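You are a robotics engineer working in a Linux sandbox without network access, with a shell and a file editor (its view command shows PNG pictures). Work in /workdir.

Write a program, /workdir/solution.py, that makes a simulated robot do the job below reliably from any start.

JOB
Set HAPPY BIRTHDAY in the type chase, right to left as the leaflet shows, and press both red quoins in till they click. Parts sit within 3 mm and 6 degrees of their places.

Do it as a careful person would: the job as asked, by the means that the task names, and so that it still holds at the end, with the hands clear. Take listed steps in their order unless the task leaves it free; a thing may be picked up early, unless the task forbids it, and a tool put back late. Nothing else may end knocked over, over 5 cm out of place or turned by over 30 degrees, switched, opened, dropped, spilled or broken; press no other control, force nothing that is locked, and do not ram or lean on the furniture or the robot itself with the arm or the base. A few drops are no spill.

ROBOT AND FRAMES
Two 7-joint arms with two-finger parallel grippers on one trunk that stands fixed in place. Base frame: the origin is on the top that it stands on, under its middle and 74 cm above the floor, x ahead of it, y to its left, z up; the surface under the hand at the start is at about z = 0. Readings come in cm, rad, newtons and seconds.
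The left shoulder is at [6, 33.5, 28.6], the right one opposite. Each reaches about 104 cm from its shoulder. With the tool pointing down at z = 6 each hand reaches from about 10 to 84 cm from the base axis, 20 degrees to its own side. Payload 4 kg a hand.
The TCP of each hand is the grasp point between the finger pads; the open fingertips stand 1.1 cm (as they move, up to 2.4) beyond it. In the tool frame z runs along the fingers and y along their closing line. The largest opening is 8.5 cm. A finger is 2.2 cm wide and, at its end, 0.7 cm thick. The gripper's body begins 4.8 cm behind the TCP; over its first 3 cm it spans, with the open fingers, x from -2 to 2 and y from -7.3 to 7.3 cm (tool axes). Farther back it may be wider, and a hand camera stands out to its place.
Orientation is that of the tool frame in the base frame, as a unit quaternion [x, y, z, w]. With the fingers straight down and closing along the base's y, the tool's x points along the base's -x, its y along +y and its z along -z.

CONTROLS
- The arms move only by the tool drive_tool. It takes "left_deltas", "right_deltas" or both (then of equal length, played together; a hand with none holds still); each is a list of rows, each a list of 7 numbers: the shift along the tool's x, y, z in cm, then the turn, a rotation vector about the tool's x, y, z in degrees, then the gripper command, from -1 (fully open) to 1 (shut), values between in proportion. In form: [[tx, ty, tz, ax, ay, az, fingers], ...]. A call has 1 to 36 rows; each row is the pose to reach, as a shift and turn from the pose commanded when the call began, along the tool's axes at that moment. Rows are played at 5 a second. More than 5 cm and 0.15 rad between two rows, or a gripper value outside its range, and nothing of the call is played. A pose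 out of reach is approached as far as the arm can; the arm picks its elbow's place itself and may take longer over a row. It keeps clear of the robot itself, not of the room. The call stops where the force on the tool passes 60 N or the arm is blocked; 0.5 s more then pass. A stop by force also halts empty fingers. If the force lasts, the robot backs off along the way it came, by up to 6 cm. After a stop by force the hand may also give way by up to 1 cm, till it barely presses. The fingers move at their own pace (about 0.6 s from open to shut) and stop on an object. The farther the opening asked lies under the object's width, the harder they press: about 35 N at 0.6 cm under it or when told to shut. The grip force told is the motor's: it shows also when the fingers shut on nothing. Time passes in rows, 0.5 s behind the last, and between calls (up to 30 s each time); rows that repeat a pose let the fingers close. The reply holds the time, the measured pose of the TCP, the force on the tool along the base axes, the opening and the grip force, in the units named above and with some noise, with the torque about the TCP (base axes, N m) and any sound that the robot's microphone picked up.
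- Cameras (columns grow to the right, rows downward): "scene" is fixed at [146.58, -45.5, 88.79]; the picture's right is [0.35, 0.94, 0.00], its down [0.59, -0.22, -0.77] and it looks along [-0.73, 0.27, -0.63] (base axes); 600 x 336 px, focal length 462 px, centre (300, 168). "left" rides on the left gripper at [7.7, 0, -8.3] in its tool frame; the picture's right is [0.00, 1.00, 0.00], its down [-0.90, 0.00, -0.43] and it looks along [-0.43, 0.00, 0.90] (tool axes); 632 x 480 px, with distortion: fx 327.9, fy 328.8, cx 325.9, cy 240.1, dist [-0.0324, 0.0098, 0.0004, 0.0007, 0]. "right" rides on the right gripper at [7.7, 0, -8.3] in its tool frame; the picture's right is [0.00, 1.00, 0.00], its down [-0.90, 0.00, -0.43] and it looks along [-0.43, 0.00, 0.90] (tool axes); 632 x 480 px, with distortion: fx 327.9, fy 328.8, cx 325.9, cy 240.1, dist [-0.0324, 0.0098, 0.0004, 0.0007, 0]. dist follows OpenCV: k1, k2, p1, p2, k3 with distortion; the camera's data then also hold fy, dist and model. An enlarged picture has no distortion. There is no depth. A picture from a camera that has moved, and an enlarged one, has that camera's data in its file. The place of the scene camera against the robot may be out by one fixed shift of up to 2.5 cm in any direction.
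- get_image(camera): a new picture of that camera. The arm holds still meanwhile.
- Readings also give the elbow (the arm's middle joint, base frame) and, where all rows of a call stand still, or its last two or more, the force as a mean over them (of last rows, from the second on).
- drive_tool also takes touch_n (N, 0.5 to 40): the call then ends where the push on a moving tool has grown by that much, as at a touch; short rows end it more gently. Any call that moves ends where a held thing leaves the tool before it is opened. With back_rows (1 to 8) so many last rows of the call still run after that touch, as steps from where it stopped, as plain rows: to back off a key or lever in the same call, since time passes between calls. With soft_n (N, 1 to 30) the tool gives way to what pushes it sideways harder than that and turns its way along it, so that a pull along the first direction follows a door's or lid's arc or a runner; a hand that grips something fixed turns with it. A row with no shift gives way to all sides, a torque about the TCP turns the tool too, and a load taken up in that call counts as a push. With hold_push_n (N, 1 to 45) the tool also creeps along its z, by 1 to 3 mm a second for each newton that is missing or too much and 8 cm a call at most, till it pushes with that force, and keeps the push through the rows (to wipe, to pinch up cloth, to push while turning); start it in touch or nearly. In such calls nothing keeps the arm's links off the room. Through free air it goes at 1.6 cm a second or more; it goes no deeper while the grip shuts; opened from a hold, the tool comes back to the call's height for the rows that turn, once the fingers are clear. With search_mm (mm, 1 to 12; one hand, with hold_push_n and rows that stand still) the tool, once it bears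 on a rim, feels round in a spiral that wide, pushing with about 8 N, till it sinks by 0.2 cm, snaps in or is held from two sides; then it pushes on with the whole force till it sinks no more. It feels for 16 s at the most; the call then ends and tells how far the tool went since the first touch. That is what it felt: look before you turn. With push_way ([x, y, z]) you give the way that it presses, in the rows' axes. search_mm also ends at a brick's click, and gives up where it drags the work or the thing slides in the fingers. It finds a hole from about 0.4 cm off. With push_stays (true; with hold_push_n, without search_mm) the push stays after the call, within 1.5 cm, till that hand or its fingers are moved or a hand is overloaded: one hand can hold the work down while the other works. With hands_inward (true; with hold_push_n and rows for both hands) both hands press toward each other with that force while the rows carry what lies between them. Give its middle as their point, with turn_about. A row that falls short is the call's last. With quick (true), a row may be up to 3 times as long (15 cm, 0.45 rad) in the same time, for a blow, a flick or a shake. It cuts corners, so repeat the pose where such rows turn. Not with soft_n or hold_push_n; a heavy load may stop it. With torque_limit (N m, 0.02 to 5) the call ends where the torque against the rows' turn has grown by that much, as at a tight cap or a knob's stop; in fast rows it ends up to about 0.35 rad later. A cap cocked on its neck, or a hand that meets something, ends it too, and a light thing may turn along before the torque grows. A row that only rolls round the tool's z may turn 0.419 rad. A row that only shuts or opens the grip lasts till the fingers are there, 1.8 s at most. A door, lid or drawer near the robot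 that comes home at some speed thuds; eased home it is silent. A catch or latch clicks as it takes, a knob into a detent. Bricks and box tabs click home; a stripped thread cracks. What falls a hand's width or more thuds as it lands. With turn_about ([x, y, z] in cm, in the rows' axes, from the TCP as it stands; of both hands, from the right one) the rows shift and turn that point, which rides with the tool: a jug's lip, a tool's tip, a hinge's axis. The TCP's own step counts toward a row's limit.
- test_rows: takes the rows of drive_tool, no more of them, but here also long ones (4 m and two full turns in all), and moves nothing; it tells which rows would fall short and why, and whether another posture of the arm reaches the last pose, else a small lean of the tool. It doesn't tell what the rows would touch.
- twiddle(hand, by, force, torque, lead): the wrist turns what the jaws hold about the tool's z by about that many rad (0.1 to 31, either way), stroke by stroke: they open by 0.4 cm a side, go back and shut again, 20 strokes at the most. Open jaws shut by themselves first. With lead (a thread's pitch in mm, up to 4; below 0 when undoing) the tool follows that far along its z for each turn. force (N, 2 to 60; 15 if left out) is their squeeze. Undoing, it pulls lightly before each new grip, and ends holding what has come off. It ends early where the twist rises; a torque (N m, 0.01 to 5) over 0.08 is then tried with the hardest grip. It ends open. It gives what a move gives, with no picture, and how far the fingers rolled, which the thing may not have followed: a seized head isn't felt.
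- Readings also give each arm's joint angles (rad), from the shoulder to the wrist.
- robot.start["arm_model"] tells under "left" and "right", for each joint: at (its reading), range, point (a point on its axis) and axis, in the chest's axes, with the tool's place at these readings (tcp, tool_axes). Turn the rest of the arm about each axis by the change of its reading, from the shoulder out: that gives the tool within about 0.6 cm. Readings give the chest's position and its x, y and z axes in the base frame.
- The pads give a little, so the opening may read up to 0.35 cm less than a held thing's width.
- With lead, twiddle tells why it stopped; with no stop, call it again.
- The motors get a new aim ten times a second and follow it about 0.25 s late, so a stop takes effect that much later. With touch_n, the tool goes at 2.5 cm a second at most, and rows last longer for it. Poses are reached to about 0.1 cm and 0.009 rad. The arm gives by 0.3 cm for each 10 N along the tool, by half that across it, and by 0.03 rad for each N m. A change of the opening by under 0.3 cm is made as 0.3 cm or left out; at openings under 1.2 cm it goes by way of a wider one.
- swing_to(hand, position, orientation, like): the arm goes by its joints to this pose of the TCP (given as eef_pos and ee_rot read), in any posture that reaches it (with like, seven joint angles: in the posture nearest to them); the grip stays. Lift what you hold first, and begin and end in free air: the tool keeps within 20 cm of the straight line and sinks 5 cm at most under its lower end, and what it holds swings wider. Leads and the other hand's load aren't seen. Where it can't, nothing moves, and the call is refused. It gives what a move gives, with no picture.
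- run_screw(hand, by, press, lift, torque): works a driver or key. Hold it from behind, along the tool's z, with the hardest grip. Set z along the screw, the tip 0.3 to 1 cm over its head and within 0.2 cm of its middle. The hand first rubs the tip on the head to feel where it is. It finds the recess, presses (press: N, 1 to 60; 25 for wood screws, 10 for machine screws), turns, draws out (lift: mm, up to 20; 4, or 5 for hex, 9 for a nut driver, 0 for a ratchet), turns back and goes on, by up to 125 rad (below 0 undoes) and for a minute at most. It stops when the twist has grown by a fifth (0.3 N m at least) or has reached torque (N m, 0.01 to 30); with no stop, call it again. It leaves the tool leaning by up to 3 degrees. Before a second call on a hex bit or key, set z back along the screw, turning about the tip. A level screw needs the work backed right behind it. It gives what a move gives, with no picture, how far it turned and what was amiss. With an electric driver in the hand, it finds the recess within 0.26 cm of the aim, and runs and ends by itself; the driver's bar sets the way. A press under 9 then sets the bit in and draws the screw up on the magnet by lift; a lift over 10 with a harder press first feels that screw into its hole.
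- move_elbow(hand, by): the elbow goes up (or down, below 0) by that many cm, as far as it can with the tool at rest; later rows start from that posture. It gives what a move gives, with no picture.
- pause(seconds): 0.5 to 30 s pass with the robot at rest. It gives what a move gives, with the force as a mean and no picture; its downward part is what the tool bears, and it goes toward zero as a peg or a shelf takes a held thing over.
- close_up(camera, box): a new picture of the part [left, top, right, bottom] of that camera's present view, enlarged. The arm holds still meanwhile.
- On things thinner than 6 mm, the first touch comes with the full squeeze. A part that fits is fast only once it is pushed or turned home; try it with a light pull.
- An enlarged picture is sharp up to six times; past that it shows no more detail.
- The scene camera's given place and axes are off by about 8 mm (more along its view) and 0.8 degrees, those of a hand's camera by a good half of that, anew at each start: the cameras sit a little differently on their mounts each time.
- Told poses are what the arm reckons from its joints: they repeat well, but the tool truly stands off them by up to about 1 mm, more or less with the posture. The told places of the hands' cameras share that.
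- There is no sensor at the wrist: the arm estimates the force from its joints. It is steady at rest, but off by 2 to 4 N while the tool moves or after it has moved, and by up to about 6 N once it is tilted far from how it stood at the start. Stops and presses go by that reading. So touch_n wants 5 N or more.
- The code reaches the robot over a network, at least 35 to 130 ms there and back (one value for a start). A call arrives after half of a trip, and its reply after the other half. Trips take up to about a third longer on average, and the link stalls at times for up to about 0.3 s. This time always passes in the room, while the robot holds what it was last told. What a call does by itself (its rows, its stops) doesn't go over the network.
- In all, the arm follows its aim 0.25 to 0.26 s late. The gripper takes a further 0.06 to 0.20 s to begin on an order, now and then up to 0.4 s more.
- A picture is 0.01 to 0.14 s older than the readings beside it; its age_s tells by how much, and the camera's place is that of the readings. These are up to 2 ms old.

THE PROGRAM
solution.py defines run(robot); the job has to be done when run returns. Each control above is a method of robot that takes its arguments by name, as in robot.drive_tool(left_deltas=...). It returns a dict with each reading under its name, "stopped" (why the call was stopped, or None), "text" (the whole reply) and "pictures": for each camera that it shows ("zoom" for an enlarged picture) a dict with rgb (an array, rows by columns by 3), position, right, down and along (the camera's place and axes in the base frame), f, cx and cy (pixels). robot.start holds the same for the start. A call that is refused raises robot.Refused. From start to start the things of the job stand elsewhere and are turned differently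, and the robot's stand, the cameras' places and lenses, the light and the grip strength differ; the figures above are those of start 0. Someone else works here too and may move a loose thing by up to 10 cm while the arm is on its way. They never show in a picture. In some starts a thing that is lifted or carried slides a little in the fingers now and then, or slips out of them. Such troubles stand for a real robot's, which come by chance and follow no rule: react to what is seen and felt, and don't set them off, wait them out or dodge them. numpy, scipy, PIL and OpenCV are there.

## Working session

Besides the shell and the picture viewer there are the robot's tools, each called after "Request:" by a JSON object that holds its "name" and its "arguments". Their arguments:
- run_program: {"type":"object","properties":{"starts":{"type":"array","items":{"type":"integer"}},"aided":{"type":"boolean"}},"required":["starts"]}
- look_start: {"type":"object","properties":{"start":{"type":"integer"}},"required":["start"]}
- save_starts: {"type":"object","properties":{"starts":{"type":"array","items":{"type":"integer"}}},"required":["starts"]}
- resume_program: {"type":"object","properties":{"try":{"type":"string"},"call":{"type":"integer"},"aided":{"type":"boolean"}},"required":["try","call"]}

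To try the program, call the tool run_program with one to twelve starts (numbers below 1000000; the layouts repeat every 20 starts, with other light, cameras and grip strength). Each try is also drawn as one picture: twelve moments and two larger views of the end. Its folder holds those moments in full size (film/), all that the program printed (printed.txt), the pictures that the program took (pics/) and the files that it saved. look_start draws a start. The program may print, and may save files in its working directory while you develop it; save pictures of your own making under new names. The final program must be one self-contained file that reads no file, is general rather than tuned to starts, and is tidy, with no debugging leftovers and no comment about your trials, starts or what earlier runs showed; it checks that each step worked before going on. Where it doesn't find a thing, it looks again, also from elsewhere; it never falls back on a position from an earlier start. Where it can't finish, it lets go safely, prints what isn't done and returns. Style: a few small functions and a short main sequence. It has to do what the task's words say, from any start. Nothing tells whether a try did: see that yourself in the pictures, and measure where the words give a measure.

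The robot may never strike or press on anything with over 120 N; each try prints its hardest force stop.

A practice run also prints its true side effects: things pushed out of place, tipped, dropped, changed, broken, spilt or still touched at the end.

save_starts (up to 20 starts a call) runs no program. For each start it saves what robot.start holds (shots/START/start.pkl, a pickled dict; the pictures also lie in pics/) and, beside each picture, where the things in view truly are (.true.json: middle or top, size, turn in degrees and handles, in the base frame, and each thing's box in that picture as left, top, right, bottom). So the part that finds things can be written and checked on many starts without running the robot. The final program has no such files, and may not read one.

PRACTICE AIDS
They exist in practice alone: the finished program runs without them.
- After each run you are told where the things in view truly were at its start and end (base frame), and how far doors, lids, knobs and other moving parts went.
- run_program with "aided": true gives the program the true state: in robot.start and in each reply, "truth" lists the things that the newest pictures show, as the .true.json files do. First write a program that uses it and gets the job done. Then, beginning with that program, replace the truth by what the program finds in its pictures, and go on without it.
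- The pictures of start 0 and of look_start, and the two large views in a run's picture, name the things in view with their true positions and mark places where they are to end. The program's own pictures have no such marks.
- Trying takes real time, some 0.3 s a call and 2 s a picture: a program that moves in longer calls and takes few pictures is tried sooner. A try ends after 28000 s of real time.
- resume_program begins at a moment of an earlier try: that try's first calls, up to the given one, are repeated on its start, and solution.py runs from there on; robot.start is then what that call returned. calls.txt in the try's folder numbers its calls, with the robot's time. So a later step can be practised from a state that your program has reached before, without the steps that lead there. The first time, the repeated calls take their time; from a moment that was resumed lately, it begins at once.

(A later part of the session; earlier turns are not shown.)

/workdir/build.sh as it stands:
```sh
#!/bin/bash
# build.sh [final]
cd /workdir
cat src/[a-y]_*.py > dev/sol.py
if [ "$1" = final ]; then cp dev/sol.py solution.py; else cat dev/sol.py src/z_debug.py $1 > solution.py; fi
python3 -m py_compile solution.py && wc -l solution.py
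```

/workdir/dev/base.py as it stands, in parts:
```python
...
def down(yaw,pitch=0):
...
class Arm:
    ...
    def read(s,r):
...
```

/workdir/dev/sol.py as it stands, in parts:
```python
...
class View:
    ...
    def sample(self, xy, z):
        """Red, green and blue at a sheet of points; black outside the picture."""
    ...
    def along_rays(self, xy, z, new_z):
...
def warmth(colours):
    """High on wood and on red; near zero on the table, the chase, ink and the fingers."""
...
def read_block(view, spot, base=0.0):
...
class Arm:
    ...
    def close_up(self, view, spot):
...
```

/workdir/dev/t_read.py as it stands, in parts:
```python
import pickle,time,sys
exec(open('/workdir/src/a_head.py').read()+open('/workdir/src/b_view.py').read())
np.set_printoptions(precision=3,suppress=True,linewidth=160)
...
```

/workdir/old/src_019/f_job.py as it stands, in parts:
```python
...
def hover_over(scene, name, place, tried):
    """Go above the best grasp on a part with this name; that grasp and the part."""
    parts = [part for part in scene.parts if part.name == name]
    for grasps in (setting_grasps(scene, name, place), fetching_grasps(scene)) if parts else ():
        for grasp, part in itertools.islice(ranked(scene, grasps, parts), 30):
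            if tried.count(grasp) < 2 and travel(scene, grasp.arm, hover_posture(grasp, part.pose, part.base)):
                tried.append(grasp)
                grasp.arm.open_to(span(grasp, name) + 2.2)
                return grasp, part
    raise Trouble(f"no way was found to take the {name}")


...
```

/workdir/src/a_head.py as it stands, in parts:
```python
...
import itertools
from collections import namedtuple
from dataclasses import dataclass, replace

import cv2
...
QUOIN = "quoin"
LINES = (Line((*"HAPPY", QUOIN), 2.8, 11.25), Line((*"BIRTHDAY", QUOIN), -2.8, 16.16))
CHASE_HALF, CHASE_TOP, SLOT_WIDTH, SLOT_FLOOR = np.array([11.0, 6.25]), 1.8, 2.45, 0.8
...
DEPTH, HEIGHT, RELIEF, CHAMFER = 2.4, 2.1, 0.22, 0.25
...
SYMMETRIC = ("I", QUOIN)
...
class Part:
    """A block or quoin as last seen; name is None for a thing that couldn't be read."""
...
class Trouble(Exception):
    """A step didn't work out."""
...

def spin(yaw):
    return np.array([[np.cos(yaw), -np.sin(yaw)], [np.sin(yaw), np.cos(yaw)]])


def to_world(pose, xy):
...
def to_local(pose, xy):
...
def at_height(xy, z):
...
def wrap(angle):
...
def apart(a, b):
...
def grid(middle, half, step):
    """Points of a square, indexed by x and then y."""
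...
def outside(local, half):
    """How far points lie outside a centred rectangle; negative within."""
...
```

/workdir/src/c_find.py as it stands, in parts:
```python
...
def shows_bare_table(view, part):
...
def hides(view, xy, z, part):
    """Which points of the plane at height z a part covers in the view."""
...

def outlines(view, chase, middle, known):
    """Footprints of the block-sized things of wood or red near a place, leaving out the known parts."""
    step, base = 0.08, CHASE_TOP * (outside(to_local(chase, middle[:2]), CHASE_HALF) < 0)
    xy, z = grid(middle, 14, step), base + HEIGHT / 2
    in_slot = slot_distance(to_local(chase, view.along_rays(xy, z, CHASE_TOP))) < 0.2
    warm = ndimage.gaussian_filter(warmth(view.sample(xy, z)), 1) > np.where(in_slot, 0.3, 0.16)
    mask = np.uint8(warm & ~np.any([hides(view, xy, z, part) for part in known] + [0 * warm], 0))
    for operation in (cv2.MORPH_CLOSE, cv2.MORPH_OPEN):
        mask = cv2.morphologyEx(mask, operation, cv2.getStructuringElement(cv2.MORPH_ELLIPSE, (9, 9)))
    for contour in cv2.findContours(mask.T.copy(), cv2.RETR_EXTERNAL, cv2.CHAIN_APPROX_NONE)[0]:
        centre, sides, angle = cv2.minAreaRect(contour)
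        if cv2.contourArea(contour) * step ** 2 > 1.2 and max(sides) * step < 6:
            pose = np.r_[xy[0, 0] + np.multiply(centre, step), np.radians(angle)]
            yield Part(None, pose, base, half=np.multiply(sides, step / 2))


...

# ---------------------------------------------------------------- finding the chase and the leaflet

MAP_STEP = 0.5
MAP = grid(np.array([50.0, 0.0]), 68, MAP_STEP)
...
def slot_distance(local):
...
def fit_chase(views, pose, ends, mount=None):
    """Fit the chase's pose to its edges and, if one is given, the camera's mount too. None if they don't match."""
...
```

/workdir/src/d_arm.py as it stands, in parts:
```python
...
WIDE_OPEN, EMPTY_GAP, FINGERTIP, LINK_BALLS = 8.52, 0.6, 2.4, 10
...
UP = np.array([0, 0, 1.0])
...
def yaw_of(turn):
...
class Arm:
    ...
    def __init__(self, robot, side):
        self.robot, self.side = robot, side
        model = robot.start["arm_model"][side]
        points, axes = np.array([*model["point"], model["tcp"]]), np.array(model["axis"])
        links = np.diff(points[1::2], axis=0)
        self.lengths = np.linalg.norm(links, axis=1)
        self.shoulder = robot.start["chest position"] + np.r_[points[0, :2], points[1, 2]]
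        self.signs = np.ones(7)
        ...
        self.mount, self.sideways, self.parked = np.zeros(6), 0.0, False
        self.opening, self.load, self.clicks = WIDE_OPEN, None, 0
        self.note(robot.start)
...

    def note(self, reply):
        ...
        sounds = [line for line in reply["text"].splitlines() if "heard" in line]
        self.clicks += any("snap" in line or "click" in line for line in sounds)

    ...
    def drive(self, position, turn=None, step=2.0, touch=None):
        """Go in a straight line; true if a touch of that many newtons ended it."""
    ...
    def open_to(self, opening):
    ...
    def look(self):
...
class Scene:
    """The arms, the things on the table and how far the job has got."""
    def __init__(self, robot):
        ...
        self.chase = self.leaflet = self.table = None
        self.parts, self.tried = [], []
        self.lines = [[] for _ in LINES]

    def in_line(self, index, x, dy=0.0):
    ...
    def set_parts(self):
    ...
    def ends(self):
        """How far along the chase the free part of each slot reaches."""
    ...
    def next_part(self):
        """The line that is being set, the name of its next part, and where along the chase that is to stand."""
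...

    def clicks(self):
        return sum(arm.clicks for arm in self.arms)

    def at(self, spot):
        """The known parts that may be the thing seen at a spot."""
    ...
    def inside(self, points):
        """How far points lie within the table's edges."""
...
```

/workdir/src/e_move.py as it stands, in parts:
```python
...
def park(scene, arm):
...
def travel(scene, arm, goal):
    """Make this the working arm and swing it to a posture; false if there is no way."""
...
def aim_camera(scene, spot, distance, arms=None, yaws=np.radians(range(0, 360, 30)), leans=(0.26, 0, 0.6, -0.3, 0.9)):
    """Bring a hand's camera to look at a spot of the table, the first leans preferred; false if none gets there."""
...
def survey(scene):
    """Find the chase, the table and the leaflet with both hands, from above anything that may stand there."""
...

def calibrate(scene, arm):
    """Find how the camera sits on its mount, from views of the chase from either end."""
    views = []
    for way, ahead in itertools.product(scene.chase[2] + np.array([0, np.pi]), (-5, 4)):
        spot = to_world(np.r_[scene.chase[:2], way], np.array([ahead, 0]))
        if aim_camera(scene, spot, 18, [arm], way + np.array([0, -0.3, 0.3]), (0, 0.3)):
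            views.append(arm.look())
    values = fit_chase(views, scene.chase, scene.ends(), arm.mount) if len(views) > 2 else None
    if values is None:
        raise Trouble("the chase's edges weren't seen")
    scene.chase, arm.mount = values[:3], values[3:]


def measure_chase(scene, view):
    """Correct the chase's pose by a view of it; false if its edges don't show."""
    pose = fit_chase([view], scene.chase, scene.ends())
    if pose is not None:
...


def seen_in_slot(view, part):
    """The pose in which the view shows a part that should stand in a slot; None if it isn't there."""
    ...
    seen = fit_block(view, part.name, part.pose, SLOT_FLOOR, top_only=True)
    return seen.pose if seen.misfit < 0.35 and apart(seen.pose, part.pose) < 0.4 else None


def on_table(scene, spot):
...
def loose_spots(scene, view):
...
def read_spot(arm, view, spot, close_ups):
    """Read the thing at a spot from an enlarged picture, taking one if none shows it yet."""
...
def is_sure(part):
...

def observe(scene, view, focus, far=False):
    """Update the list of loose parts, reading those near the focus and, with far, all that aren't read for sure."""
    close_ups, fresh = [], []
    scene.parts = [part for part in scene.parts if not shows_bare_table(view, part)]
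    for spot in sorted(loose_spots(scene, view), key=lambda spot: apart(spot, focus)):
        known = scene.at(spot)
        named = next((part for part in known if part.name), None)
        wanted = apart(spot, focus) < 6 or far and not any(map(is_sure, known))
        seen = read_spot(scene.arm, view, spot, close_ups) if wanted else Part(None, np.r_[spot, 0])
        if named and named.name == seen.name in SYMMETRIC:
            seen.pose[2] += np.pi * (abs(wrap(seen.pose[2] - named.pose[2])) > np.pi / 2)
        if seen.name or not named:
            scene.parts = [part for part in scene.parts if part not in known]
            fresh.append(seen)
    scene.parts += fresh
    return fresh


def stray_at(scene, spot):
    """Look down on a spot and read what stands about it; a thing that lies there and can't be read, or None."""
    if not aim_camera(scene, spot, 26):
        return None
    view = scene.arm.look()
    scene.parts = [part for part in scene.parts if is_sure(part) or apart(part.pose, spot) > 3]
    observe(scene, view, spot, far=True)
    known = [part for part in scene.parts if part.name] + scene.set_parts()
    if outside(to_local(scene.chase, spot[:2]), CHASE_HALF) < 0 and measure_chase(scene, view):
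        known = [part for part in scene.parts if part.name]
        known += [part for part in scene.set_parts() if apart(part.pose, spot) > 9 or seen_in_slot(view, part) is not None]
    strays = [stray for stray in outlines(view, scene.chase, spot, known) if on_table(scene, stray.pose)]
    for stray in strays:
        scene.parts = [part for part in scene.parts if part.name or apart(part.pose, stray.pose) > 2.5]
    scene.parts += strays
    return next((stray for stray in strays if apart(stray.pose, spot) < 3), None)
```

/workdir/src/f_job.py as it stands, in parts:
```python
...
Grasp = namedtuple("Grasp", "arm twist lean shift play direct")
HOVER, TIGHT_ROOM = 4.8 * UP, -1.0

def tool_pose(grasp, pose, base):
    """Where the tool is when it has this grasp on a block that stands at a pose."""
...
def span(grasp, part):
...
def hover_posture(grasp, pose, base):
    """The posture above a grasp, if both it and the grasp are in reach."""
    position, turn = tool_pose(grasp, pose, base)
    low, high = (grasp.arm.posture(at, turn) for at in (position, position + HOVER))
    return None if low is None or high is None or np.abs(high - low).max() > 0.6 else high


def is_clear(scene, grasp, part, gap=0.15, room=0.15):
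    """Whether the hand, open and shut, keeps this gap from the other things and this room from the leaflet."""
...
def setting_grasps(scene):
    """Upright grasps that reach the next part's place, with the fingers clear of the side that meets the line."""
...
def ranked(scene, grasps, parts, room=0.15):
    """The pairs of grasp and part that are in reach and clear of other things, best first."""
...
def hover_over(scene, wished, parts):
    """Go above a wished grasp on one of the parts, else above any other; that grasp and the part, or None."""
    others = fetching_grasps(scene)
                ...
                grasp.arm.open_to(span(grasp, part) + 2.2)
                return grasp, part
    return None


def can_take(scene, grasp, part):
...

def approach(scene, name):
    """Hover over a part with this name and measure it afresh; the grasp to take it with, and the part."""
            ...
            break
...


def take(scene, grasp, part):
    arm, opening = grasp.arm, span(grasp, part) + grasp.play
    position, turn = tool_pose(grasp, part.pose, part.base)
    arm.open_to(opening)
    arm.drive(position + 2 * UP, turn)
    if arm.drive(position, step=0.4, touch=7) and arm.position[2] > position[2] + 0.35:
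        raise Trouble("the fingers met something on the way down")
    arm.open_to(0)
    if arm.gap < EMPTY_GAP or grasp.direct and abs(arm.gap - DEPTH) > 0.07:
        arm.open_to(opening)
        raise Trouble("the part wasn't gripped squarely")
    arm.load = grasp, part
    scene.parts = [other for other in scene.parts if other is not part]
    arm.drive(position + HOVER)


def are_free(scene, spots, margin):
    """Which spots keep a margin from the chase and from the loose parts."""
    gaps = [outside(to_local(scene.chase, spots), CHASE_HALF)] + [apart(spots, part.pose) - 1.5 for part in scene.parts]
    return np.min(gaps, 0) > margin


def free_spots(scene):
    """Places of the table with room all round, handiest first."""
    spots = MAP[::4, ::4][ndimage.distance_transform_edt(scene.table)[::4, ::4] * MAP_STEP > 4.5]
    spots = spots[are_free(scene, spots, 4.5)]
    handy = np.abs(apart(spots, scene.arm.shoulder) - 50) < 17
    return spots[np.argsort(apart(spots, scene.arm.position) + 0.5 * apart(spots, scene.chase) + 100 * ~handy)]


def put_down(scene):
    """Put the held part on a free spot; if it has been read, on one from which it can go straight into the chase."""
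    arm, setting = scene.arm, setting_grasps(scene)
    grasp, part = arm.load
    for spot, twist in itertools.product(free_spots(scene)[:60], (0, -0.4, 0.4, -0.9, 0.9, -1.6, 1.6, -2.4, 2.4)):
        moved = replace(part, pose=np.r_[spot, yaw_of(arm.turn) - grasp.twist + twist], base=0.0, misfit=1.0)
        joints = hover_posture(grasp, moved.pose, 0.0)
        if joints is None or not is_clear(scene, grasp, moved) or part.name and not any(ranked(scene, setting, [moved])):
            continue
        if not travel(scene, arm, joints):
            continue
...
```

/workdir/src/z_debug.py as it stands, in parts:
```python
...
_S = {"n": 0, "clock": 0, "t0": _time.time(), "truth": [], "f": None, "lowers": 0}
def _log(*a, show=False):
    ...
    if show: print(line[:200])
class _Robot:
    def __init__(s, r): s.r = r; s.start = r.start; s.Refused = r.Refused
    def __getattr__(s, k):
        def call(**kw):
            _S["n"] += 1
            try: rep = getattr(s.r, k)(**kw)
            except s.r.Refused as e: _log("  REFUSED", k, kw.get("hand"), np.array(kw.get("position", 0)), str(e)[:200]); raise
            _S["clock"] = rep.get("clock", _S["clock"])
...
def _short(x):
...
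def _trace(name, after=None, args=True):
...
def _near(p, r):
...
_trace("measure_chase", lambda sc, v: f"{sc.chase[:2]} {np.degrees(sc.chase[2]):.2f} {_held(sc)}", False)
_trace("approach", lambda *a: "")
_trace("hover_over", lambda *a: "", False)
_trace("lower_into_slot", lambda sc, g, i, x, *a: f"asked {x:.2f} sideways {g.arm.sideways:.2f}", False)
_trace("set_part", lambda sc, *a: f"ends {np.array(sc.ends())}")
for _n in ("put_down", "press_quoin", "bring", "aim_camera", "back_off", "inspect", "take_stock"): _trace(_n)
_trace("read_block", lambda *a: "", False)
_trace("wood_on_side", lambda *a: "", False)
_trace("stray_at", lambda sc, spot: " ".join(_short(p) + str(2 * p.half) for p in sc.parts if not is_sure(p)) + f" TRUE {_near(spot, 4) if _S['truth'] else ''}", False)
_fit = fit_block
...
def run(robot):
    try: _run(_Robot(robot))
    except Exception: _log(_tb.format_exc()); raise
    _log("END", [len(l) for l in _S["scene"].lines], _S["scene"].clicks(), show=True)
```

View /workdir/view/a.png

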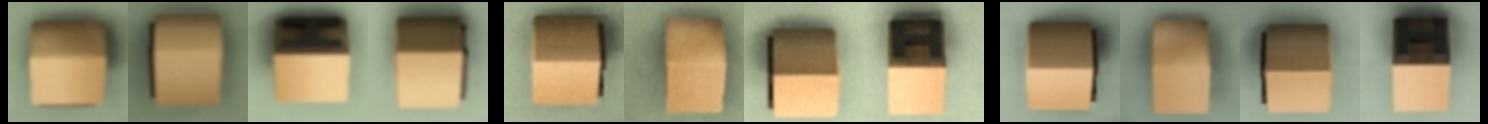

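```bash
cd /workdir; cp -r src old/src_020; python3 - <<'EOF'
import re
def sub(path, old, new):
    s=open(path).read(); assert s.count(old)==1,(path,old[:60],s.count(old)); open(path,'w').write(s.replace(old,new))
def between(path, a, b, new):
    s=open(path).read(); i=s.index(a); j=s.index(b,i) if b else len(s); open(path,'w').write(s[:i]+new+s[j:])

sub('src/a_head.py','from collections import namedtuple\n','from collections import namedtuple\nfrom contextlib import suppress\n')

between('src/c_find.py','def outlines(','# ---------------------------------------------------------------- finding the chase','''def footprint(view, chase, outline):
    """The thing whose outline is seen at the height of the chase's top. One that has sunk into a slot spans it."""
    centre, sides, angle = cv2.minAreaRect(np.float32(outline))
    local = to_local(chase, np.array(centre))
    base = CHASE_TOP * (outside(local, CHASE_HALF) < 0)
    if slot_distance(local) < 0:
        middle = to_world(chase, np.array([local[0], np.sign(local[1]) * LINES[0].y]))
        return Part(None, np.r_[middle, chase[2]], base, half=np.array([np.ptp(to_local(chase, outline)[:, 0]) / 2, 1.8]))
    middle = view.along_rays(np.array(centre), CHASE_TOP, base + HEIGHT / 2)
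    return Part(None, np.r_[middle, np.radians(angle)], base, half=np.array(sides) / 2)


def unknown_things(view, chase, middle, known):
    """The block-sized things of wood or red near a place, leaving out the known parts."""
    xy = grid(middle, 14, 0.08)
    colours = ndimage.gaussian_filter(view.sample(xy, CHASE_TOP), (0, 1, 1))
    in_slot = slot_distance(to_local(chase, xy)) < 0.2
    mask = (warmth(colours) > 0.3) | (warmth(colours) > 0.16) & (~in_slot | (colours[0] > 0.85))
    for part in known:
        mask &= ~hides(view, xy, CHASE_TOP, part)
    for operation in (cv2.MORPH_CLOSE, cv2.MORPH_OPEN):
        mask = cv2.morphologyEx(np.uint8(mask), operation, cv2.getStructuringElement(cv2.MORPH_ELLIPSE, (9, 9)))
    contours = cv2.findContours(mask, cv2.RETR_EXTERNAL, cv2.CHAIN_APPROX_NONE)[0]
    outlines = [xy[contour[:, 0, 1], contour[:, 0, 0]] for contour in contours]
    things = [footprint(view, chase, outline) for outline in outlines if cv2.contourArea(np.float32(outline)) > 1.2]
    return [thing for thing in things if thing.half.max() < 3.5]


def darkest_on_side(view, part, twist):
    """How bright the darkest tenth of one side of a lying block is."""
    out, wide = np.roll(part.half, round(twist / QUARTER))
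    across, z = np.meshgrid(np.linspace(-0.6, 0.6, 25) * wide, np.linspace(0.4, 1.4, 21))
    xy = to_world(part.pose + [0, 0, twist], np.stack([np.full_like(across, out - 0.1), across], -1))
    return np.percentile(ndimage.gaussian_filter(view.sample(xy, z)[0], 1), 10)


''')
sub('src/a_head.py','''def spin(yaw):''','''QUARTER = np.pi / 2


def spin(yaw):''')

sub('src/d_arm.py','''        self.parts, self.tried = [], []
''','''        self.parts, self.tried, self.visited = [], [], []
''')
sub('src/d_arm.py','''    def clicks(self):
        return sum(arm.clicks for arm in self.arms)

''','''    def visits(self, spot):
        return sum(apart(spot, earlier) < 2.5 for earlier in self.visited)

''')

between('src/e_move.py','def calibrate(','def measure_chase','''def calibrate(scene, arm):
    """Find how the camera sits on its mount, from views of the chase from either end."""
    views = []
    for distance in (18, 22):
        for way, ahead in itertools.product(scene.chase[2] + np.array([0, np.pi]), (-5, 4)):
            spot = to_world(np.r_[scene.chase[:2], way], np.array([ahead, 0]))
            if aim_camera(scene, spot, distance, [arm], way + np.array([0, -0.3, 0.3]), (0, 0.3)):
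                views.append(arm.look())
        values = fit_chase(views, scene.chase, scene.ends(), arm.mount) if len(views) > 2 else None
        if values is not None:
            scene.chase, arm.mount = values[:3], values[3:]
            return
    raise Trouble("the chase's edges weren't seen")


''')
sub('src/e_move.py','seen.misfit < 0.35','seen.misfit < 0.4')
between('src/e_move.py','def observe(',None,'''def observe(scene, view, focus, far=False):
    """Update the list of loose parts, reading those near the focus and, with far, all that aren't read for sure."""
    close_ups, fresh = [], []
    scene.parts = [part for part in scene.parts if not shows_bare_table(view, part)]
    for spot in sorted(loose_spots(scene, view), key=lambda spot: apart(spot, focus)):
        if any(apart(spot, part.pose) < 1.5 for part in fresh):
            continue
        known = scene.at(spot)
        named = next((part for part in known if part.name), None)
        wanted = apart(spot, focus) < 6 or far and not any(map(is_sure, known))
        seen = read_spot(scene.arm, view, spot, close_ups) if wanted else Part(None, np.r_[spot, 0])
        if named and named.name == seen.name in SYMMETRIC:
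            seen.pose[2] += np.pi * (abs(wrap(seen.pose[2] - named.pose[2])) > QUARTER)
        if seen.name or not named:
            scene.parts = [part for part in scene.parts if part not in known]
            fresh.append(seen)
    scene.parts += fresh
    return fresh


def look_down(scene, spot):
    """Look down on a spot and read what stands about it; a thing that lies there and can't be read, or None."""
    scene.visited.append(spot)
    if not aim_camera(scene, spot, 26):
        return None
    view = scene.arm.look()
    scene.parts = [part for part in scene.parts if is_sure(part) or apart(part.pose, spot) > 3]
    observe(scene, view, spot, far=True)
    known = scene.set_parts()
    if outside(to_local(scene.chase, spot[:2]), CHASE_HALF) < 0 and measure_chase(scene, view):
        known = [part for part in scene.set_parts() if apart(part.pose, spot) > 9 or seen_in_slot(view, part) is not None]
    known += [part for part in scene.parts if part.name]
    strays = [stray for stray in unknown_things(view, scene.chase, spot, known) if on_table(scene, stray.pose)]
    for stray in strays:
        scene.parts = [part for part in scene.parts if part.name or apart(part.pose, stray.pose) > 2.5]
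    scene.parts += strays
    return next((stray for stray in strays if apart(stray.pose, spot) < 3), None)
''')

f='src/f_job.py'
sub(f,'HOVER, TIGHT_ROOM = 4.8 * UP, -1.0','HOVER, TIGHT_ROOM, FARTHEST_ACROSS = 4.8 * UP, -1.0, 17.0')
sub(f,'''    position, turn = tool_pose(grasp, pose, base)
    low, high =''','''    position, turn = tool_pose(grasp, pose, base)
    if position[1] * np.sign(grasp.arm.shoulder[1]) < -FARTHEST_ACROSS:
        return None
    low, high =''')
sub(f,'that grasp and the part, or None."""','that grasp and the part."""')
sub(f,'''                return grasp, part
    return None
''','''                return grasp, part
    raise Trouble("no way was found to take the part")
''')
between(f,'def approach(','def take(','')
between(f,'def take(',None,'''def take(scene, grasp, part):
    """Go down from above a part, grip it and lift it; gently if it may be caught in the chase."""
    arm, opening = grasp.arm, span(grasp, part) + grasp.play
    position, turn = tool_pose(grasp, part.pose, part.base)
    arm.open_to(opening)
    arm.drive(position + 2 * UP, turn)
    if arm.drive(position, step=0.4, touch=7) and arm.position[2] > position[2] + 0.35:
        raise Trouble("the fingers met something on the way down")
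    arm.open_to(0)
    askew = grasp.direct and abs(arm.gap - DEPTH) > 0.07
    if arm.gap < EMPTY_GAP or askew or part.base > 0 and arm.drive(arm.position + 1.5 * UP, step=0.25, touch=30):
        arm.open_to(opening)
        raise Trouble("the part couldn't be gripped and lifted")
    arm.load = grasp, part
    scene.parts = [other for other in scene.parts if other is not part]
    arm.drive(position + HOVER)


def are_free(scene, spots, margin):
    """Which spots keep a margin from the chase and from the loose parts."""
    gaps = [outside(to_local(scene.chase, spots), CHASE_HALF)] + [apart(spots, part.pose) - 1.5 for part in scene.parts]
    return np.min(gaps, 0) > margin


def free_spots(scene):
    """Places of the table with room all round that haven't been tried yet, handiest first."""
    spots = MAP[::5, ::5][ndimage.distance_transform_edt(scene.table)[::5, ::5] * MAP_STEP > 4.5]
    spots = spots[are_free(scene, spots, 4.5) & (scene.visits(spots) == 0)]
    handy = np.abs(apart(spots, scene.arm.shoulder) - 50) < 17
    return spots[np.argsort(apart(spots, scene.arm.position) + 0.5 * apart(spots, scene.chase) + 100 * ~handy)]


def suits(scene, part):
    """Whether a part can go straight into the chase from where it stands or, if unread, be rolled any way."""
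    needs = [setting_grasps(scene)] if part.name else [rolling_grasps(scene, part, twist) for twist in SIDES]
    return all(any(ranked(scene, grasps, [part])) for grasps in needs)


def put_down(scene):
    """Put the held part on a free spot, if possible on one that suits what is to be done with it next."""
    arm, spots = scene.arm, free_spots(scene)[:120]
    grasp, part = arm.load
    for choosy, spot, twist in itertools.product((True, False), spots, (0, -0.4, 0.4, -0.9, 0.9, -1.6, 1.6, -2.4, 2.4)):
        moved = replace(part, pose=np.r_[spot, yaw_of(arm.turn) - grasp.twist + twist], base=0.0, misfit=1.0)
        joints = hover_posture(grasp, moved.pose, 0.0)
        if joints is None or choosy and not suits(scene, moved) or not is_clear(scene, grasp, moved):
            continue
        if travel(scene, arm, joints):
            scene.visited.append(spot)
            position, _ = tool_pose(grasp, moved.pose, 0.0)
            arm.drive(position + 3 * UP)
            if arm.drive(position - (0.1 if part.name else 1.0) * UP, step=0.4, touch=6):
                if arm.position[2] > position[2] + 1.8:
                    raise Trouble("something stood where the part was to be put down")
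            arm.open_to(arm.gap + 1.4)
            scene.parts.append(moved)
            return arm.drive(position + HOVER)
    raise Trouble("no place was found to put the part down")


# ---------------------------------------------------------------- putting right what lies astray

SIDES = np.arange(4) * QUARTER


def side_views(scene, stray):
    """Slanting views of as many sides of a thing as can be seen, by the twist toward each side."""
    views = {}
    for twist in SIDES:
        way = stray.pose[2] + twist
        if any(aim_camera(scene, stray.pose, 22, yaws=[yaw], leans=[lean]) for yaw, lean in ((way + np.pi, -0.45), (way, 1.0))):
            views[twist] = scene.arm.look()
    return views


def inked_side(views, stray):
    """The twist toward the side with the letter: the darkest one, or one that wasn't seen if the others are bare."""
    return min(SIDES, key=lambda twist: darkest_on_side(views[twist], stray, twist) if twist in views else 0.3)


def rolling_grasps(scene, stray, twist):
    """Leaning grasps on a lying block that bring one side up when they lean a quarter turn the other way."""
    shift = np.abs([np.cos(twist), np.sin(twist)]) @ stray.half - 0.45
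    return [Grasp(arm, twist + back, np.radians(lean), shift * np.cos(back), 1.2, False)
            for arm, (back, lean) in itertools.product(scene.arms, ((0, 60), (np.pi, -30)))]


def pick_up_stray(scene, stray):
    """Take a thing that lies astray; where there is room, so that its top comes up as it is put down."""
    scene.parts.remove(stray)
    rolling, heights = [], (0.8, 2.15) if stray.base else (-0.7, -0.4, -0.25, 0.8)
    if any(outside(to_local(part.pose, stray.pose[:2]), part.half) < 0.2 for part in scene.set_parts()):
        heights = heights[1:]
    if are_free(scene, stray.pose[:2], 3):
        rolling = rolling_grasps(scene, stray, inked_side(side_views(scene, stray), stray))
    grasp, part = hover_over(scene, rolling, [replace(stray, base=base) for base in heights])
    take(scene, grasp, part)
    if grasp in rolling:
        grasp.arm.load = grasp._replace(lean=grasp.lean - np.sign(grasp.lean) * QUARTER), part


def seek(scene):
    """Look at the least known thing or part of the table. Pick up what lies on the chase or still can't be read."""
    regions = MAP[::40, ::40][scene.table[::40, ::40]]
    places = [(1.5, spot) for spot in regions if scene.inside(spot) > 8 and spot[0] > 10]
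    places += [(-np.inf if part.base else 0, part.pose) for part in scene.parts if not is_sure(part)]
    _, spot = min(places, key=lambda place: (place[0] + scene.visits(place[1]), apart(place[1], scene.arm.position)))
    stray = look_down(scene, spot)
    if stray and (stray.base or scene.visits(stray.pose) > 1):
        pick_up_stray(scene, stray)


# ---------------------------------------------------------------- setting parts

SIDEWAYS = [(0, dy) for dy in (0, 0.1, -0.1, 0.2, -0.2, 0.05, -0.05, 0.3, -0.3)]
ALL_ROUND = sorted(itertools.product((0, -0.15, 0.15, -0.3, 0.3), (0, 0.1, -0.1)), key=np.linalg.norm)


def lower_into_slot(scene, grasp, index, x, nudges, above):
    """Feel the held part into the slot from some height above its seat, trying a little aside if it won't go."""
    arm = grasp.arm
    for dx, dy in nudges:
        seat, turn = tool_pose(grasp, scene.in_line(index, x + dx, arm.sideways + dy), SLOT_FLOOR)
        arm.drive(seat + (above + 0.2) * UP, turn)
        arm.drive(seat + above * UP + np.r_[(seat - arm.position)[:2], 0])
        arm.drive(np.r_[arm.aim[:2], seat[2] - 0.5], step=0.25, touch=7)
        if arm.position[2] < seat[2] + 0.65:
            arm.sideways += dy + spin(scene.chase[2])[:, 1] @ (arm.position - seat)[:2] / 2
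            return x + dx
        arm.drive(np.r_[arm.aim[:2], seat[2] + above + 0.2])
    raise Trouble("the part didn't go into the slot")


def set_letter(scene, grasp, index, x):
    """Lower the held letter behind the line and slide it toward the arrow until they meet."""
    arm = grasp.arm
    lower_into_slot(scene, grasp, index, x - 0.7, SIDEWAYS, 1.5)
    goal, _ = tool_pose(grasp, scene.in_line(index, x + 1.3), 0.0)
    way = at_height(spin(scene.chase[2])[:, 0], 0.0)
    arm.drive(arm.position + 0.15 * UP)
    arm.drive(arm.aim + way * (way @ (goal - arm.aim)), step=0.1, touch=6)
    return x


def set_quoin(scene, grasp, index):
    """Lower the held quoin into the middle of the gap that the letters leave."""
    return lower_into_slot(scene, grasp, index, (scene.ends()[index] - LINES[index].length / 2) / 2, ALL_ROUND, 2.5)


def press_quoin(scene, index):
    """Press on the line's quoin with shut fingers, harder and harder until it clicks."""
    arm = scene.arm
    for aside in (0.55, 0.85):
        if arm.clicked:
            return
        top = at_height(scene.in_line(index, aside - LINES[index].length / 2)[:2], SLOT_FLOOR + HEIGHT + FINGERTIP)
        arm.open_to(0)
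        arm.drive(top + UP)
        arm.drive(top - 0.6 * UP, step=0.25, touch=6)
        while not arm.clicked and np.linalg.norm(arm.force) < 50 and arm.aim[2] > top[2] - 4.5:
            arm.drive(arm.aim - 0.2 * UP)
        arm.drive(top + HOVER)
    if not arm.clicked:
        raise Trouble("the quoin didn't click")


def set_part(scene, grasp):
    """Carry the held part to the chase, set it, see that it stands there, and press it home if it is a quoin."""
    arm, (index, name, x) = grasp.arm, scene.next_part()
    joints = hover_posture(grasp, scene.in_line(index, x), SLOT_FLOOR)
    if joints is None or not travel(scene, arm, joints):
        raise Trouble("no way was found to the chase")
    if not measure_chase(scene, arm.look()):
        raise Trouble("the chase's edges weren't seen")
    arm.clicked = False
    x = set_quoin(scene, grasp, index) if name == QUOIN else set_letter(scene, grasp, index, x)
    arm.open_to(DEPTH + 1.0)
    arm.drive(arm.aim + HOVER)
    pose = seen_in_slot(arm.look(), Part(name, scene.in_line(index, x)))
    if pose is None:
        raise Trouble(f"the {name} isn't in its place")
    if name == QUOIN:
        press_quoin(scene, index)
    scene.lines[index].append(to_local(scene.chase, pose[:2])[0])


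def bring(scene, name):
    """Hover over a part with this name, measure it afresh and take it; set it if it could be taken upright."""
    grasp, expected = hover_over(scene, setting_grasps(scene), [part for part in scene.parts if part.name == name])
    fresh = observe(scene, grasp.arm.look(), expected.pose)
    expected.name = None
    part = next((part for part in fresh if part.name == name and can_take(scene, grasp, part)), None)
    if part:
        take(scene, grasp, part)
        if grasp.direct:
            set_part(scene, grasp)


# ---------------------------------------------------------------- the job

STEPS_FOR_A_PART = 60


def rise(arm):
    if arm.aim[2] < 9:
        arm.drive(np.r_[arm.aim[:2], 9.2])


def set_next_part(scene):
    """Work until the next part stands in its line. After a mishap, look where it happened and at the chase."""
    (_, name, _), count = scene.next_part(), len(scene.set_parts())
    scene.tried, scene.visited, places, reason = [], [], [], "it wasn't found"
    for _ in range(STEPS_FOR_A_PART):
        try:
            if places:
                rise(scene.arm)
            if scene.arm.load:
                put_down(scene)
            elif places:
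                look_down(scene, places.pop(0))
            elif any(part.base for part in scene.parts) or all(part.name != name for part in scene.parts):
                seek(scene)
            else:
                bring(scene, name)
        except Trouble as trouble:
            places, reason = [scene.arm.position, scene.chase], trouble
        if len(scene.set_parts()) > count:
            return
    raise Trouble(f"the {name} couldn't be set: {reason}")


def leave(scene):
    """Put down whatever is still held and move both arms out of the work."""
    with suppress(Trouble):
        rise(scene.arm)
        if scene.arm.load:
            put_down(scene)
    for arm in scene.arms:
        with suppress(Trouble):
            park(scene, arm)


def run(robot):
    scene = Scene(robot)
    names = [name for line in LINES for name in line.names]
    try:
        survey(scene)
        for arm in sorted(scene.arms, key=lambda arm: apart(arm.shoulder, scene.leaflet)):
            calibrate(scene, arm)
        for _ in names:
            set_next_part(scene)
    except Trouble as trouble:
        print(f"Not done ({trouble}). Still to set:", *names[len(scene.set_parts()):])
    leave(scene)
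''')
sub('src/d_arm.py','self.opening, self.load, self.clicks = WIDE_OPEN, None, 0','self.opening, self.load, self.clicked = WIDE_OPEN, None, False')
sub('src/d_arm.py','self.clicks += any(','self.clicked |= any(')

z='src/z_debug.py'
sub(z,'''            _S["n"] += 1
''','''            _S["n"] += 1
            if _time.time() - _S["t0"] > _S.get("cap", 1500) or _S["n"] > 3000: raise _Cap()
''')
sub(z,'class _Robot:','class _Cap(Exception): pass\nclass _Robot:')
sub(z,'''    except Exception: _log(_tb.format_exc()); raise
    _log("END", [len(l) for l in _S["scene"].lines], _S["scene"].clicks(), show=True)''','''    except _Cap: _log("CAP", show=True)
    except Exception: _log(_tb.format_exc()); raise
    _log("END", [len(l) for l in _S["scene"].lines], show=True)''')
sub(z,'_trace("approach", lambda *a: "")\n','')
sub(z,'"back_off", "inspect", "take_stock")','"seek", "pick_up_stray", "take", "leave")')
sub(z,'_trace("wood_on_side"','_trace("darkest_on_side"')
sub(z,'_trace("stray_at"','_trace("look_down"')
EOF
./build.sh
```

```text
1274 solution.py
```

```bash
cd /workdir; python3 - <<'EOF'
s=open('src/f_job.py').read()
s=s.replace('''    except Trouble as trouble:
        print(f"Not done''','''    except (Trouble, robot.Refused) as trouble:
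        print(f"Not done''')
open('src/f_job.py','w').write(s)
EOF
cat > dev/quoin.py <<'EOF'

# ---- practice only: roll the quoins over before they are set
_next = set_next_part
def set_next_part(scene):
    index, name, x = scene.next_part()
    if name != QUOIN: return _next(scene)
    scene.tried, scene.visited = [], []
    while all(p.name != QUOIN for p in scene.parts): seek(scene)
    part = min((p for p in scene.parts if p.name == QUOIN), key=lambda p: apart(p.pose, scene.chase))
    others = [p for p in scene.parts if p.name == QUOIN and p is not part]
    grasp, part = hover_over(scene, [], [part])
    part = [p for p in observe(scene, grasp.arm.look(), part.pose) if p.name == QUOIN][0]
    take(scene, grasp, part); part.name = None; put_down(scene)
    flip = int(abs(scene.arms[0].robot.start["left_eef_pos"][0] * 1000)) % 2
    for k in range(1 + (index + flip) % 2):
        stray = scene.parts.pop()
        if k: stray.half = np.array([1.0, 1.2])
        stray.half = stray.half + 0.15
        rolling = rolling_grasps(scene, stray, 0.0)
        grasp, part = hover_over(scene, rolling, [replace(stray, base=b) for b in (-0.4, -0.25)])
        take(scene, grasp, part)
        if grasp in rolling: grasp.arm.load = grasp._replace(lean=grasp.lean - np.sign(grasp.lean) * QUARTER), part
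        put_down(scene)
        moved = scene.parts[-1]
        aim_camera(scene, moved.pose, 26); v = scene.arm.look(); r = read_block(scene.arm.close_up(v, moved.pose[:2]), moved.pose[:2])
        _log("ROLLED", k, _short(moved), _near(moved.pose, 3), show=True)
        moved.pose[:2] = r.pose[:2]
        side_views(scene, moved)
    scene.parts = [p for p in scene.parts if p is not moved] + [r]
    for p in others: p.name = "E"
    try:
        for _ in range(6):
            if scene.arm.load: put_down(scene)
            elif len(scene.lines[index]) < len(LINES[index].names): bring(scene, QUOIN)
    except Trouble: rise(scene.arm)
    scene.arm.look()
    _log("QUOIN", index, "clicked", scene.arm.clicked, _near(scene.in_line(index, x), 1.5), show=True)
    if len(scene.lines[index]) < len(LINES[index].names): scene.lines[index].append(x)
    for p in others: p.name = QUOIN
EOF
./build.sh dev/quoin.py
```

```text
1313 solution.py
```

Request:
{"name": "run_program", "arguments": {"starts": [18,7,10,15], "aided": true}}

```text
start 18: the program ran to its end; ended at 688 s after 462 calls; force stops 0; side effects: none; picture: runs/021_start18/film.png
truly, at the start (base frame, cm): wooden letter h block middle [55.1, 2.5, 1.2], turned -97.0 degrees; wooden letter a block middle [47.4, -24.1, 1.2], turned -41.0 degrees; wooden letter p block middle [46.7, -17.7, 1.2], turned -124.0 degrees; wooden letter p block middle [23.2, 9.3, 1.2], turned 71.0 degrees; wooden letter y block middle [87.2, 3.1, 1.2], turned 54.0 degrees; wooden letter b block middle [82.6, -1.9, 1.2], turned 69.0 degrees; wooden letter i block middle [22.0, -11.0, 1.2], turned 179.0 degrees; wooden letter r block middle [69.6, -26.2, 1.2], turned 79.0 degrees; wooden letter t block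 middle [38.1, 7.3, 1.2], turned -173.0 degrees; wooden letter h block middle [68.4, -13.9, 1.2], turned 42.0 degrees; wooden letter d block middle [15.3, 12.8, 1.2], turned 131.0 degrees; wooden letter a block middle [29.0, -2.0, 1.2], turned 10.0 degrees; wooden letter y block middle [38.9, -7.5, 1.2], turned -87.0 degrees; red quoin middle [75.6, -3.5, 1.0], turned -107.0 degrees; red quoin middle [77.3, -9.4, 1.0], turned 67.0 degrees; type leaflet middle [55.6, 20.8, 13.3], turned 0.0 degrees
truly, at the end (base frame, cm): wooden letter h block middle [59.7, -3.2, 2.0], turned 0.0 degrees; wooden letter a block middle [52.0, -8.8, 2.0], turned 0.0 degrees; wooden letter p block middle [54.3, -3.2, 2.0], turned 0.0 degrees; wooden letter p block middle [55.9, -3.2, 2.0], turned 0.0 degrees; wooden letter y block middle [50.0, -8.8, 2.0], turned 0.0 degrees; wooden letter b block middle [62.2, -8.8, 2.0], turned 0.0 degrees; wooden letter i block middle [60.8, -8.8, 2.0], turned 0.0 degrees; wooden letter r block middle [59.4, -8.8, 2.0], turned 0.0 degrees; wooden letter t block middle [57.7, -8.8, 2.0], turned 0.0 degrees; wooden letter h block middle [55.9, -8.8, 2.0], turned 0.0 degrees; wooden letter d block middle [54.0, -8.8, 2.0], turned 0.0 degrees; wooden letter a block middle [57.8, -3.2, 2.0], turned 0.0 degrees; wooden letter y block middle [52.5, -3.2, 2.0], turned 0.0 degrees; red quoin middle [60.7, -21.4, 1.0], turned -58.0 degrees; red quoin middle [77.3, -9.4, 1.0], turned 67.0 degrees; type leaflet middle [55.6, 20.8, 13.3], turned 0.0 degrees
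[ 192  269.1   180] ROLLED 0 None[ 57.   -18.   -83.82]b0.0m1.00 [('red quoin', [57.1, -19.3, 1.0], -84.0, 90)]
[ 198  285.1   188] TROUBLE no way was found to take the part [ 53.36 -19.55  13.54]
[ 199  285.1   188] QUOIN 0 clicked False []
[ 433  602.3   409] ROLLED 0 None[ 57.   -20.5  -61.17]b0.0m1.00 [('red quoin', [57.7, -21.6, 1.0], 119.0, 180)]
[ 456  651.9   437] ROLLED 1 None[ 59.5  -20.5  -61.17]b0.0m1.00 [('red quoin', [60.7, -21.4, 1.0], -58.0, 90)]
[ 460  673.3   447] TROUBLE no way was found to take the part [ 57.22 -23.15  13.55]
[ 461  673.3   447] QUOIN 1 clicked False []
[ 462  687.8   453] END [6, 9]

start 7: the program ran to its end; ended at 694 s after 473 calls; force stops 0; side effects: none; picture: runs/021_start7/film.png
truly, at the start (base frame, cm): wooden letter h block middle [56.9, -26.5, 1.2], turned 96.0 degrees; wooden letter a block middle [66.2, 6.4, 1.2], turned 97.0 degrees; wooden letter p block middle [19.2, -4.5, 1.2], turned -176.0 degrees; wooden letter p block middle [59.4, 6.9, 1.2], turned 139.0 degrees; wooden letter y block middle [81.0, -6.6, 1.2], turned -28.0 degrees; wooden letter b block middle [66.7, 1.6, 1.2], turned -166.0 degrees; wooden letter i block middle [43.0, -7.1, 1.2], turned 157.0 degrees; wooden letter r block middle [77.4, 0.6, 1.2], turned -92.0 degrees; wooden letter t block middle [36.0, 2.9, 1.2], turned 83.0 degrees; wooden letter h block middle [86.6, -8.8, 1.2], turned -115.0 degrees; wooden letter d block middle [40.9, 0.6, 1.2], turned -31.0 degrees; wooden letter a block middle [52.8, 7.3, 1.2], turned -34.0 degrees; wooden letter y block middle [26.3, -7.0, 1.2], turned -161.0 degrees; red quoin middle [72.1, -4.7, 1.0], turned -26.0 degrees; red quoin middle [68.6, -27.6, 1.0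], turned 130.0 degrees; type leaflet middle [58.7, 22.2, 13.3], turned -2.0 degrees
truly, at the end (base frame, cm): wooden letter h block middle [59.7, -3.2, 2.0], turned 0.0 degrees; wooden letter a block middle [52.1, -8.8, 2.0], turned 0.0 degrees; wooden letter p block middle [55.9, -3.2, 2.0], turned 0.0 degrees; wooden letter p block middle [54.3, -3.2, 2.0], turned 0.0 degrees; wooden letter y block middle [50.0, -8.8, 2.0], turned 0.0 degrees; wooden letter b block middle [62.2, -8.8, 2.0], turned 0.0 degrees; wooden letter i block middle [60.8, -8.8, 2.0], turned 180.0 degrees; wooden letter r block middle [59.5, -8.8, 2.0], turned 0.0 degrees; wooden letter t block middle [57.7, -8.8, 2.0], turned 0.0 degrees; wooden letter h block middle [55.9, -8.8, 2.0], turned 0.0 degrees; wooden letter d block middle [54.0, -8.8, 2.0], turned 0.0 degrees; wooden letter a block middle [57.8, -3.2, 2.0], turned 0.0 degrees; wooden letter y block middle [52.4, -3.2, 2.0], turned 0.0 degrees; red quoin middle [76.0, 5.1, 1.0], turned -141.0 degrees; red quoin middle [68.6, -27.6, 1.0], turned 130.0 degrees; type leaflet middle [58.7, 22.2, 13.3], turned -2.0 degrees
[ 199  297.9   198] ROLLED 0 None[ 59.5  -18.    -1.63]b0.0m1.00 [('red quoin', [61.0, -17.9, 1.0], -1.0, 90)]
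[ 203  306.1   203] TROUBLE no way was found to take the part [ 56.98 -18.07  13.53]
[ 204  306.1   203] QUOIN 0 clicked False []
[ 470  683.4   456] TROUBLE the part slipped out of the fingers [ 68.22 -12.53  28.55]
[ 472  685.0   458]   TRUTH [('red quoin', [76.0, 5.1, 1.0], -141.0, 90), ('e block', [72.3, -11.9, 1.2], 2.0, 0)]
Not done (the part slipped out of the fingers). Still to set: quoin
[ 473  694.0   463] END [6, 8]

start 10: the program ran to its end; ended at 772 s after 506 calls; force stops 0; side effects: none; picture: runs/021_start10/film.png
truly, at the start (base frame, cm): wooden letter h block middle [29.9, 9.4, 1.2], turned -54.0 degrees; wooden letter a block middle [78.4, -28.2, 1.2], turned 96.0 degrees; wooden letter p block middle [62.9, 3.6, 1.2], turned 49.0 degrees; wooden letter p block middle [22.2, -14.3, 1.2], turned 88.0 degrees; wooden letter y block middle [85.0, -5.9, 1.2], turned 72.0 degrees; wooden letter b block middle [67.5, -11.2, 1.2], turned 112.0 degrees; wooden letter i block middle [41.6, -22.7, 1.2], turned 64.0 degrees; wooden letter r block middle [70.3, -0.8, 1.2], turned -12.0 degrees; wooden letter t block middle [54.0, -21.9, 1.2], turned -137.0 degrees; wooden letter h block middle [56.9, 6.9, 1.2], turned 160.0 degrees; wooden letter d block middle [37.9, 4.0, 1.2], turned -110.0 degrees; wooden letter a block middle [32.5, -3.8, 1.2], turned 29.0 degrees; wooden letter y block middle [21.8, 2.0, 1.2], turned 13.0 degrees; red quoin middle [69.5, 5.6, 1.0], turned 60.0 degrees; red quoin middle [78.3, -7.1, 1.0], turned 130.0 degrees; type leaflet middle [62.7, 21.2, 13.3], turned -3.0 degrees
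truly, at the end (base frame, cm): wooden letter h block middle [59.7, -3.2, 2.0], turned 0.0 degrees; wooden letter a block middle [52.1, -8.8, 2.0], turned 0.0 degrees; wooden letter p block middle [54.3, -3.2, 2.0], turned 1.0 degrees; wooden letter p block middle [55.9, -3.2, 2.0], turned 0.0 degrees; wooden letter y block middle [50.0, -8.8, 2.0], turned 0.0 degrees; wooden letter b block middle [62.2, -8.8, 2.0], turned 0.0 degrees; wooden letter i block middle [60.8, -8.8, 2.0], turned 180.0 degrees; wooden letter r block middle [59.4, -8.8, 2.0], turned 0.0 degrees; wooden letter t block middle [57.7, -8.8, 2.0], turned 0.0 degrees; wooden letter h block middle [55.9, -8.8, 2.0], turned 0.0 degrees; wooden letter d block middle [54.0, -8.8, 2.0], turned 0.0 degrees; wooden letter a block middle [57.8, -3.2, 2.0], turned 0.0 degrees; wooden letter y block middle [52.4, -3.2, 2.0], turned 0.0 degrees; red quoin middle [33.3, -13.9, 1.0], turned 37.0 degrees; red quoin middle [78.3, -7.1, 1.0], turned 130.0 degrees; type leaflet middle [62.7, 21.2, 13.3], turned -3.0 degrees
[ 176  252.6   167] ROLLED 0 None[  39.5    -5.5  -142.55]b0.0m1.00 [('red quoin', [38.4, -6.3, 1.0], 37.0, 90)]
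[ 184  270.5   176] TROUBLE no way was found to take the part [36.24 -3.17 13.56]
[ 185  270.5   177] QUOIN 0 clicked False []
[ 358  512.8   341] TROUBLE the part couldn't be gripped and lifted [ 77.93 -28.44   3.43]
[ 467  677.2   454] ROLLED 0 None[  37.    -10.5  -142.51]b0.0m1.00 [('red quoin', [35.9, -11.3, 1.0], -143.0, 180)]
[ 495  739.6   488] ROLLED 1 None[  34.5   -13.   -142.51]b0.0m1.00 [('red quoin', [33.3, -13.9, 1.0], 37.0, 90)]
[ 504  765.2   501] TROUBLE no way was found to take the part [ 31.07 -10.71  13.5 ]
[ 505  765.2   501] QUOIN 1 clicked False []
[ 506  771.5   503] END [6, 9]

start 15: the program ran to its end; ended at 735 s after 492 calls; force stops 0; side effects: none; picture: runs/021_start15/film.png
truly, at the start (base frame, cm): wooden letter h block middle [46.8, -23.1, 1.2], turned -98.0 degrees; wooden letter a block middle [85.6, -12.3, 1.2], turned 158.0 degrees; wooden letter p block middle [34.2, -0.3, 1.2], turned 39.0 degrees; wooden letter p block middle [50.2, 7.0, 1.2], turned -142.0 degrees; wooden letter y block middle [75.5, 14.1, 1.2], turned 50.0 degrees; wooden letter b block middle [49.5, -13.8, 1.2], turned -37.0 degrees; wooden letter i block middle [54.6, -19.9, 1.2], turned 174.0 degrees; wooden letter r block middle [67.9, 7.3, 1.2], turned 66.0 degrees; wooden letter t block middle [31.5, -18.9, 1.2], turned -148.0 degrees; wooden letter h block middle [73.8, -4.1, 1.2], turned 73.0 degrees; wooden letter d block middle [55.6, 3.3, 1.2], turned 38.0 degrees; wooden letter a block middle [21.6, 12.8, 1.2], turned -9.0 degrees; wooden letter y block middle [27.3, -0.8, 1.2], turned 178.0 degrees; red quoin middle [73.1, 1.2, 1.0], turned -26.0 degrees; red quoin middle [81.9, -19.8, 1.0], turned -31.0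 degrees; type leaflet middle [51.3, 23.3, 13.3], turned 0.0 degrees
truly, at the end (base frame, cm): wooden letter h block middle [59.7, -3.2, 2.0], turned 0.0 degrees; wooden letter a block middle [57.8, -3.2, 2.0], turned 0.0 degrees; wooden letter p block middle [55.9, -3.2, 2.0], turned 0.0 degrees; wooden letter p block middle [54.3, -3.2, 2.0], turned 0.0 degrees; wooden letter y block middle [50.1, -8.8, 2.0], turned 0.0 degrees; wooden letter b block middle [62.2, -8.8, 2.0], turned 0.0 degrees; wooden letter i block middle [60.8, -8.8, 2.0], turned 180.0 degrees; wooden letter r block middle [59.4, -8.8, 2.0], turned 0.0 degrees; wooden letter t block middle [57.7, -8.8, 2.0], turned 0.0 degrees; wooden letter h block middle [55.9, -8.8, 2.0], turned 0.0 degrees; wooden letter d block middle [54.0, -8.8, 2.0], turned 0.0 degrees; wooden letter a block middle [52.1, -8.8, 2.0], turned 0.0 degrees; wooden letter y block middle [52.4, -3.2, 2.0], turned 0.0 degrees; red quoin middle [37.3, -16.8, 1.0], turned -78.0 degrees; red quoin middle [81.9, -19.8, 1.0], turned -31.0 degrees; type leaflet middle [51.3, 23.3, 13.3], turned 0.0 degrees
[ 195  286.4   191] ROLLED 0 None[ 39.5  -13.   153.81]b0.0m1.00 [('red quoin', [38.3, -12.5, 1.0], -26.0, 90)]
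[ 203  306.8   201] TROUBLE no way was found to take the part [40.21 -9.05 13.57]
[ 204  306.8   201] QUOIN 0 clicked False []
[ 453  641.8   433] ROLLED 0 None[ 39.5  -15.5  -77.95]b0.0m1.00 [('red quoin', [39.8, -16.8, 1.0], -78.0, 0)]
[ 481  706.6   469] ROLLED 1 None[ 37.   -15.5  -77.95]b0.0m1.00 [('red quoin', [37.3, -16.8, 1.0], -78.0, 90)]
[ 490  730.5   481] TROUBLE no way was found to take the part [ 33.68 -17.68  13.53]
[ 491  730.5   482] QUOIN 1 clicked False []
[ 492  735.1   484] END [6, 9]
```

```bash
cd /workdir; cat > dev/quoin.py <<'EOF'

# ---- practice only: roll the quoin over before it is set
_next = set_next_part
def set_next_part(scene):
    index, name, x = scene.next_part()
    if name != QUOIN: return _next(scene)
    scene.tried, scene.visited = [], []
    while all(p.name != QUOIN for p in scene.parts): seek(scene)
    part = min((p for p in scene.parts if p.name == QUOIN), key=lambda p: apart(p.pose, scene.chase))
    grasp, part = hover_over(scene, [], [part])
    part = [p for p in observe(scene, grasp.arm.look(), part.pose) if p.name == QUOIN][0]
    take(scene, grasp, part); part.name = None; put_down(scene)
    rolls = 1 + (scene.leaflet[0] > 57)
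    for k in range(rolls):
        stray = scene.parts.pop()
        stray.half = stray.half + 0.15
        rolling = rolling_grasps(scene, stray, 0.0)
        grasp, part = hover_over(scene, rolling, [replace(stray, base=b) for b in (-0.4, -0.25)])
        take(scene, grasp, part)
        if grasp in rolling: grasp.arm.load = grasp._replace(lean=grasp.lean - np.sign(grasp.lean) * QUARTER), part
        put_down(scene)
        moved = scene.parts[-1]
        look_down(scene, moved.pose)
        r = min(scene.parts, key=lambda p: apart(p.pose, moved.pose))
        _log("ROLLED", k, _short(r), _near(moved.pose, 3), show=True)
        moved.pose[:2] = r.pose[:2]; moved.half = np.array([1.0, 1.2])
        side_views(scene, moved)
        scene.parts = [p for p in scene.parts if apart(p.pose, moved.pose) > 2] + [moved]
    moved.name = QUOIN
    for p in scene.parts:
        if p.name == QUOIN and p is not moved: p.name = "E"
    try:
        for _ in range(6):
            if scene.arm.load: put_down(scene)
            elif len(scene.lines[index]) < len(LINES[index].names): bring(scene, QUOIN)
    except Trouble: rise(scene.arm)
    scene.arm.look()
    _log("QUOIN", index, "clicked", scene.arm.clicked, _near(scene.in_line(index, x), 1.5), show=True)
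    raise _Cap()
EOF
./build.sh dev/quoin.py
```

```text
1313 solution.py
```

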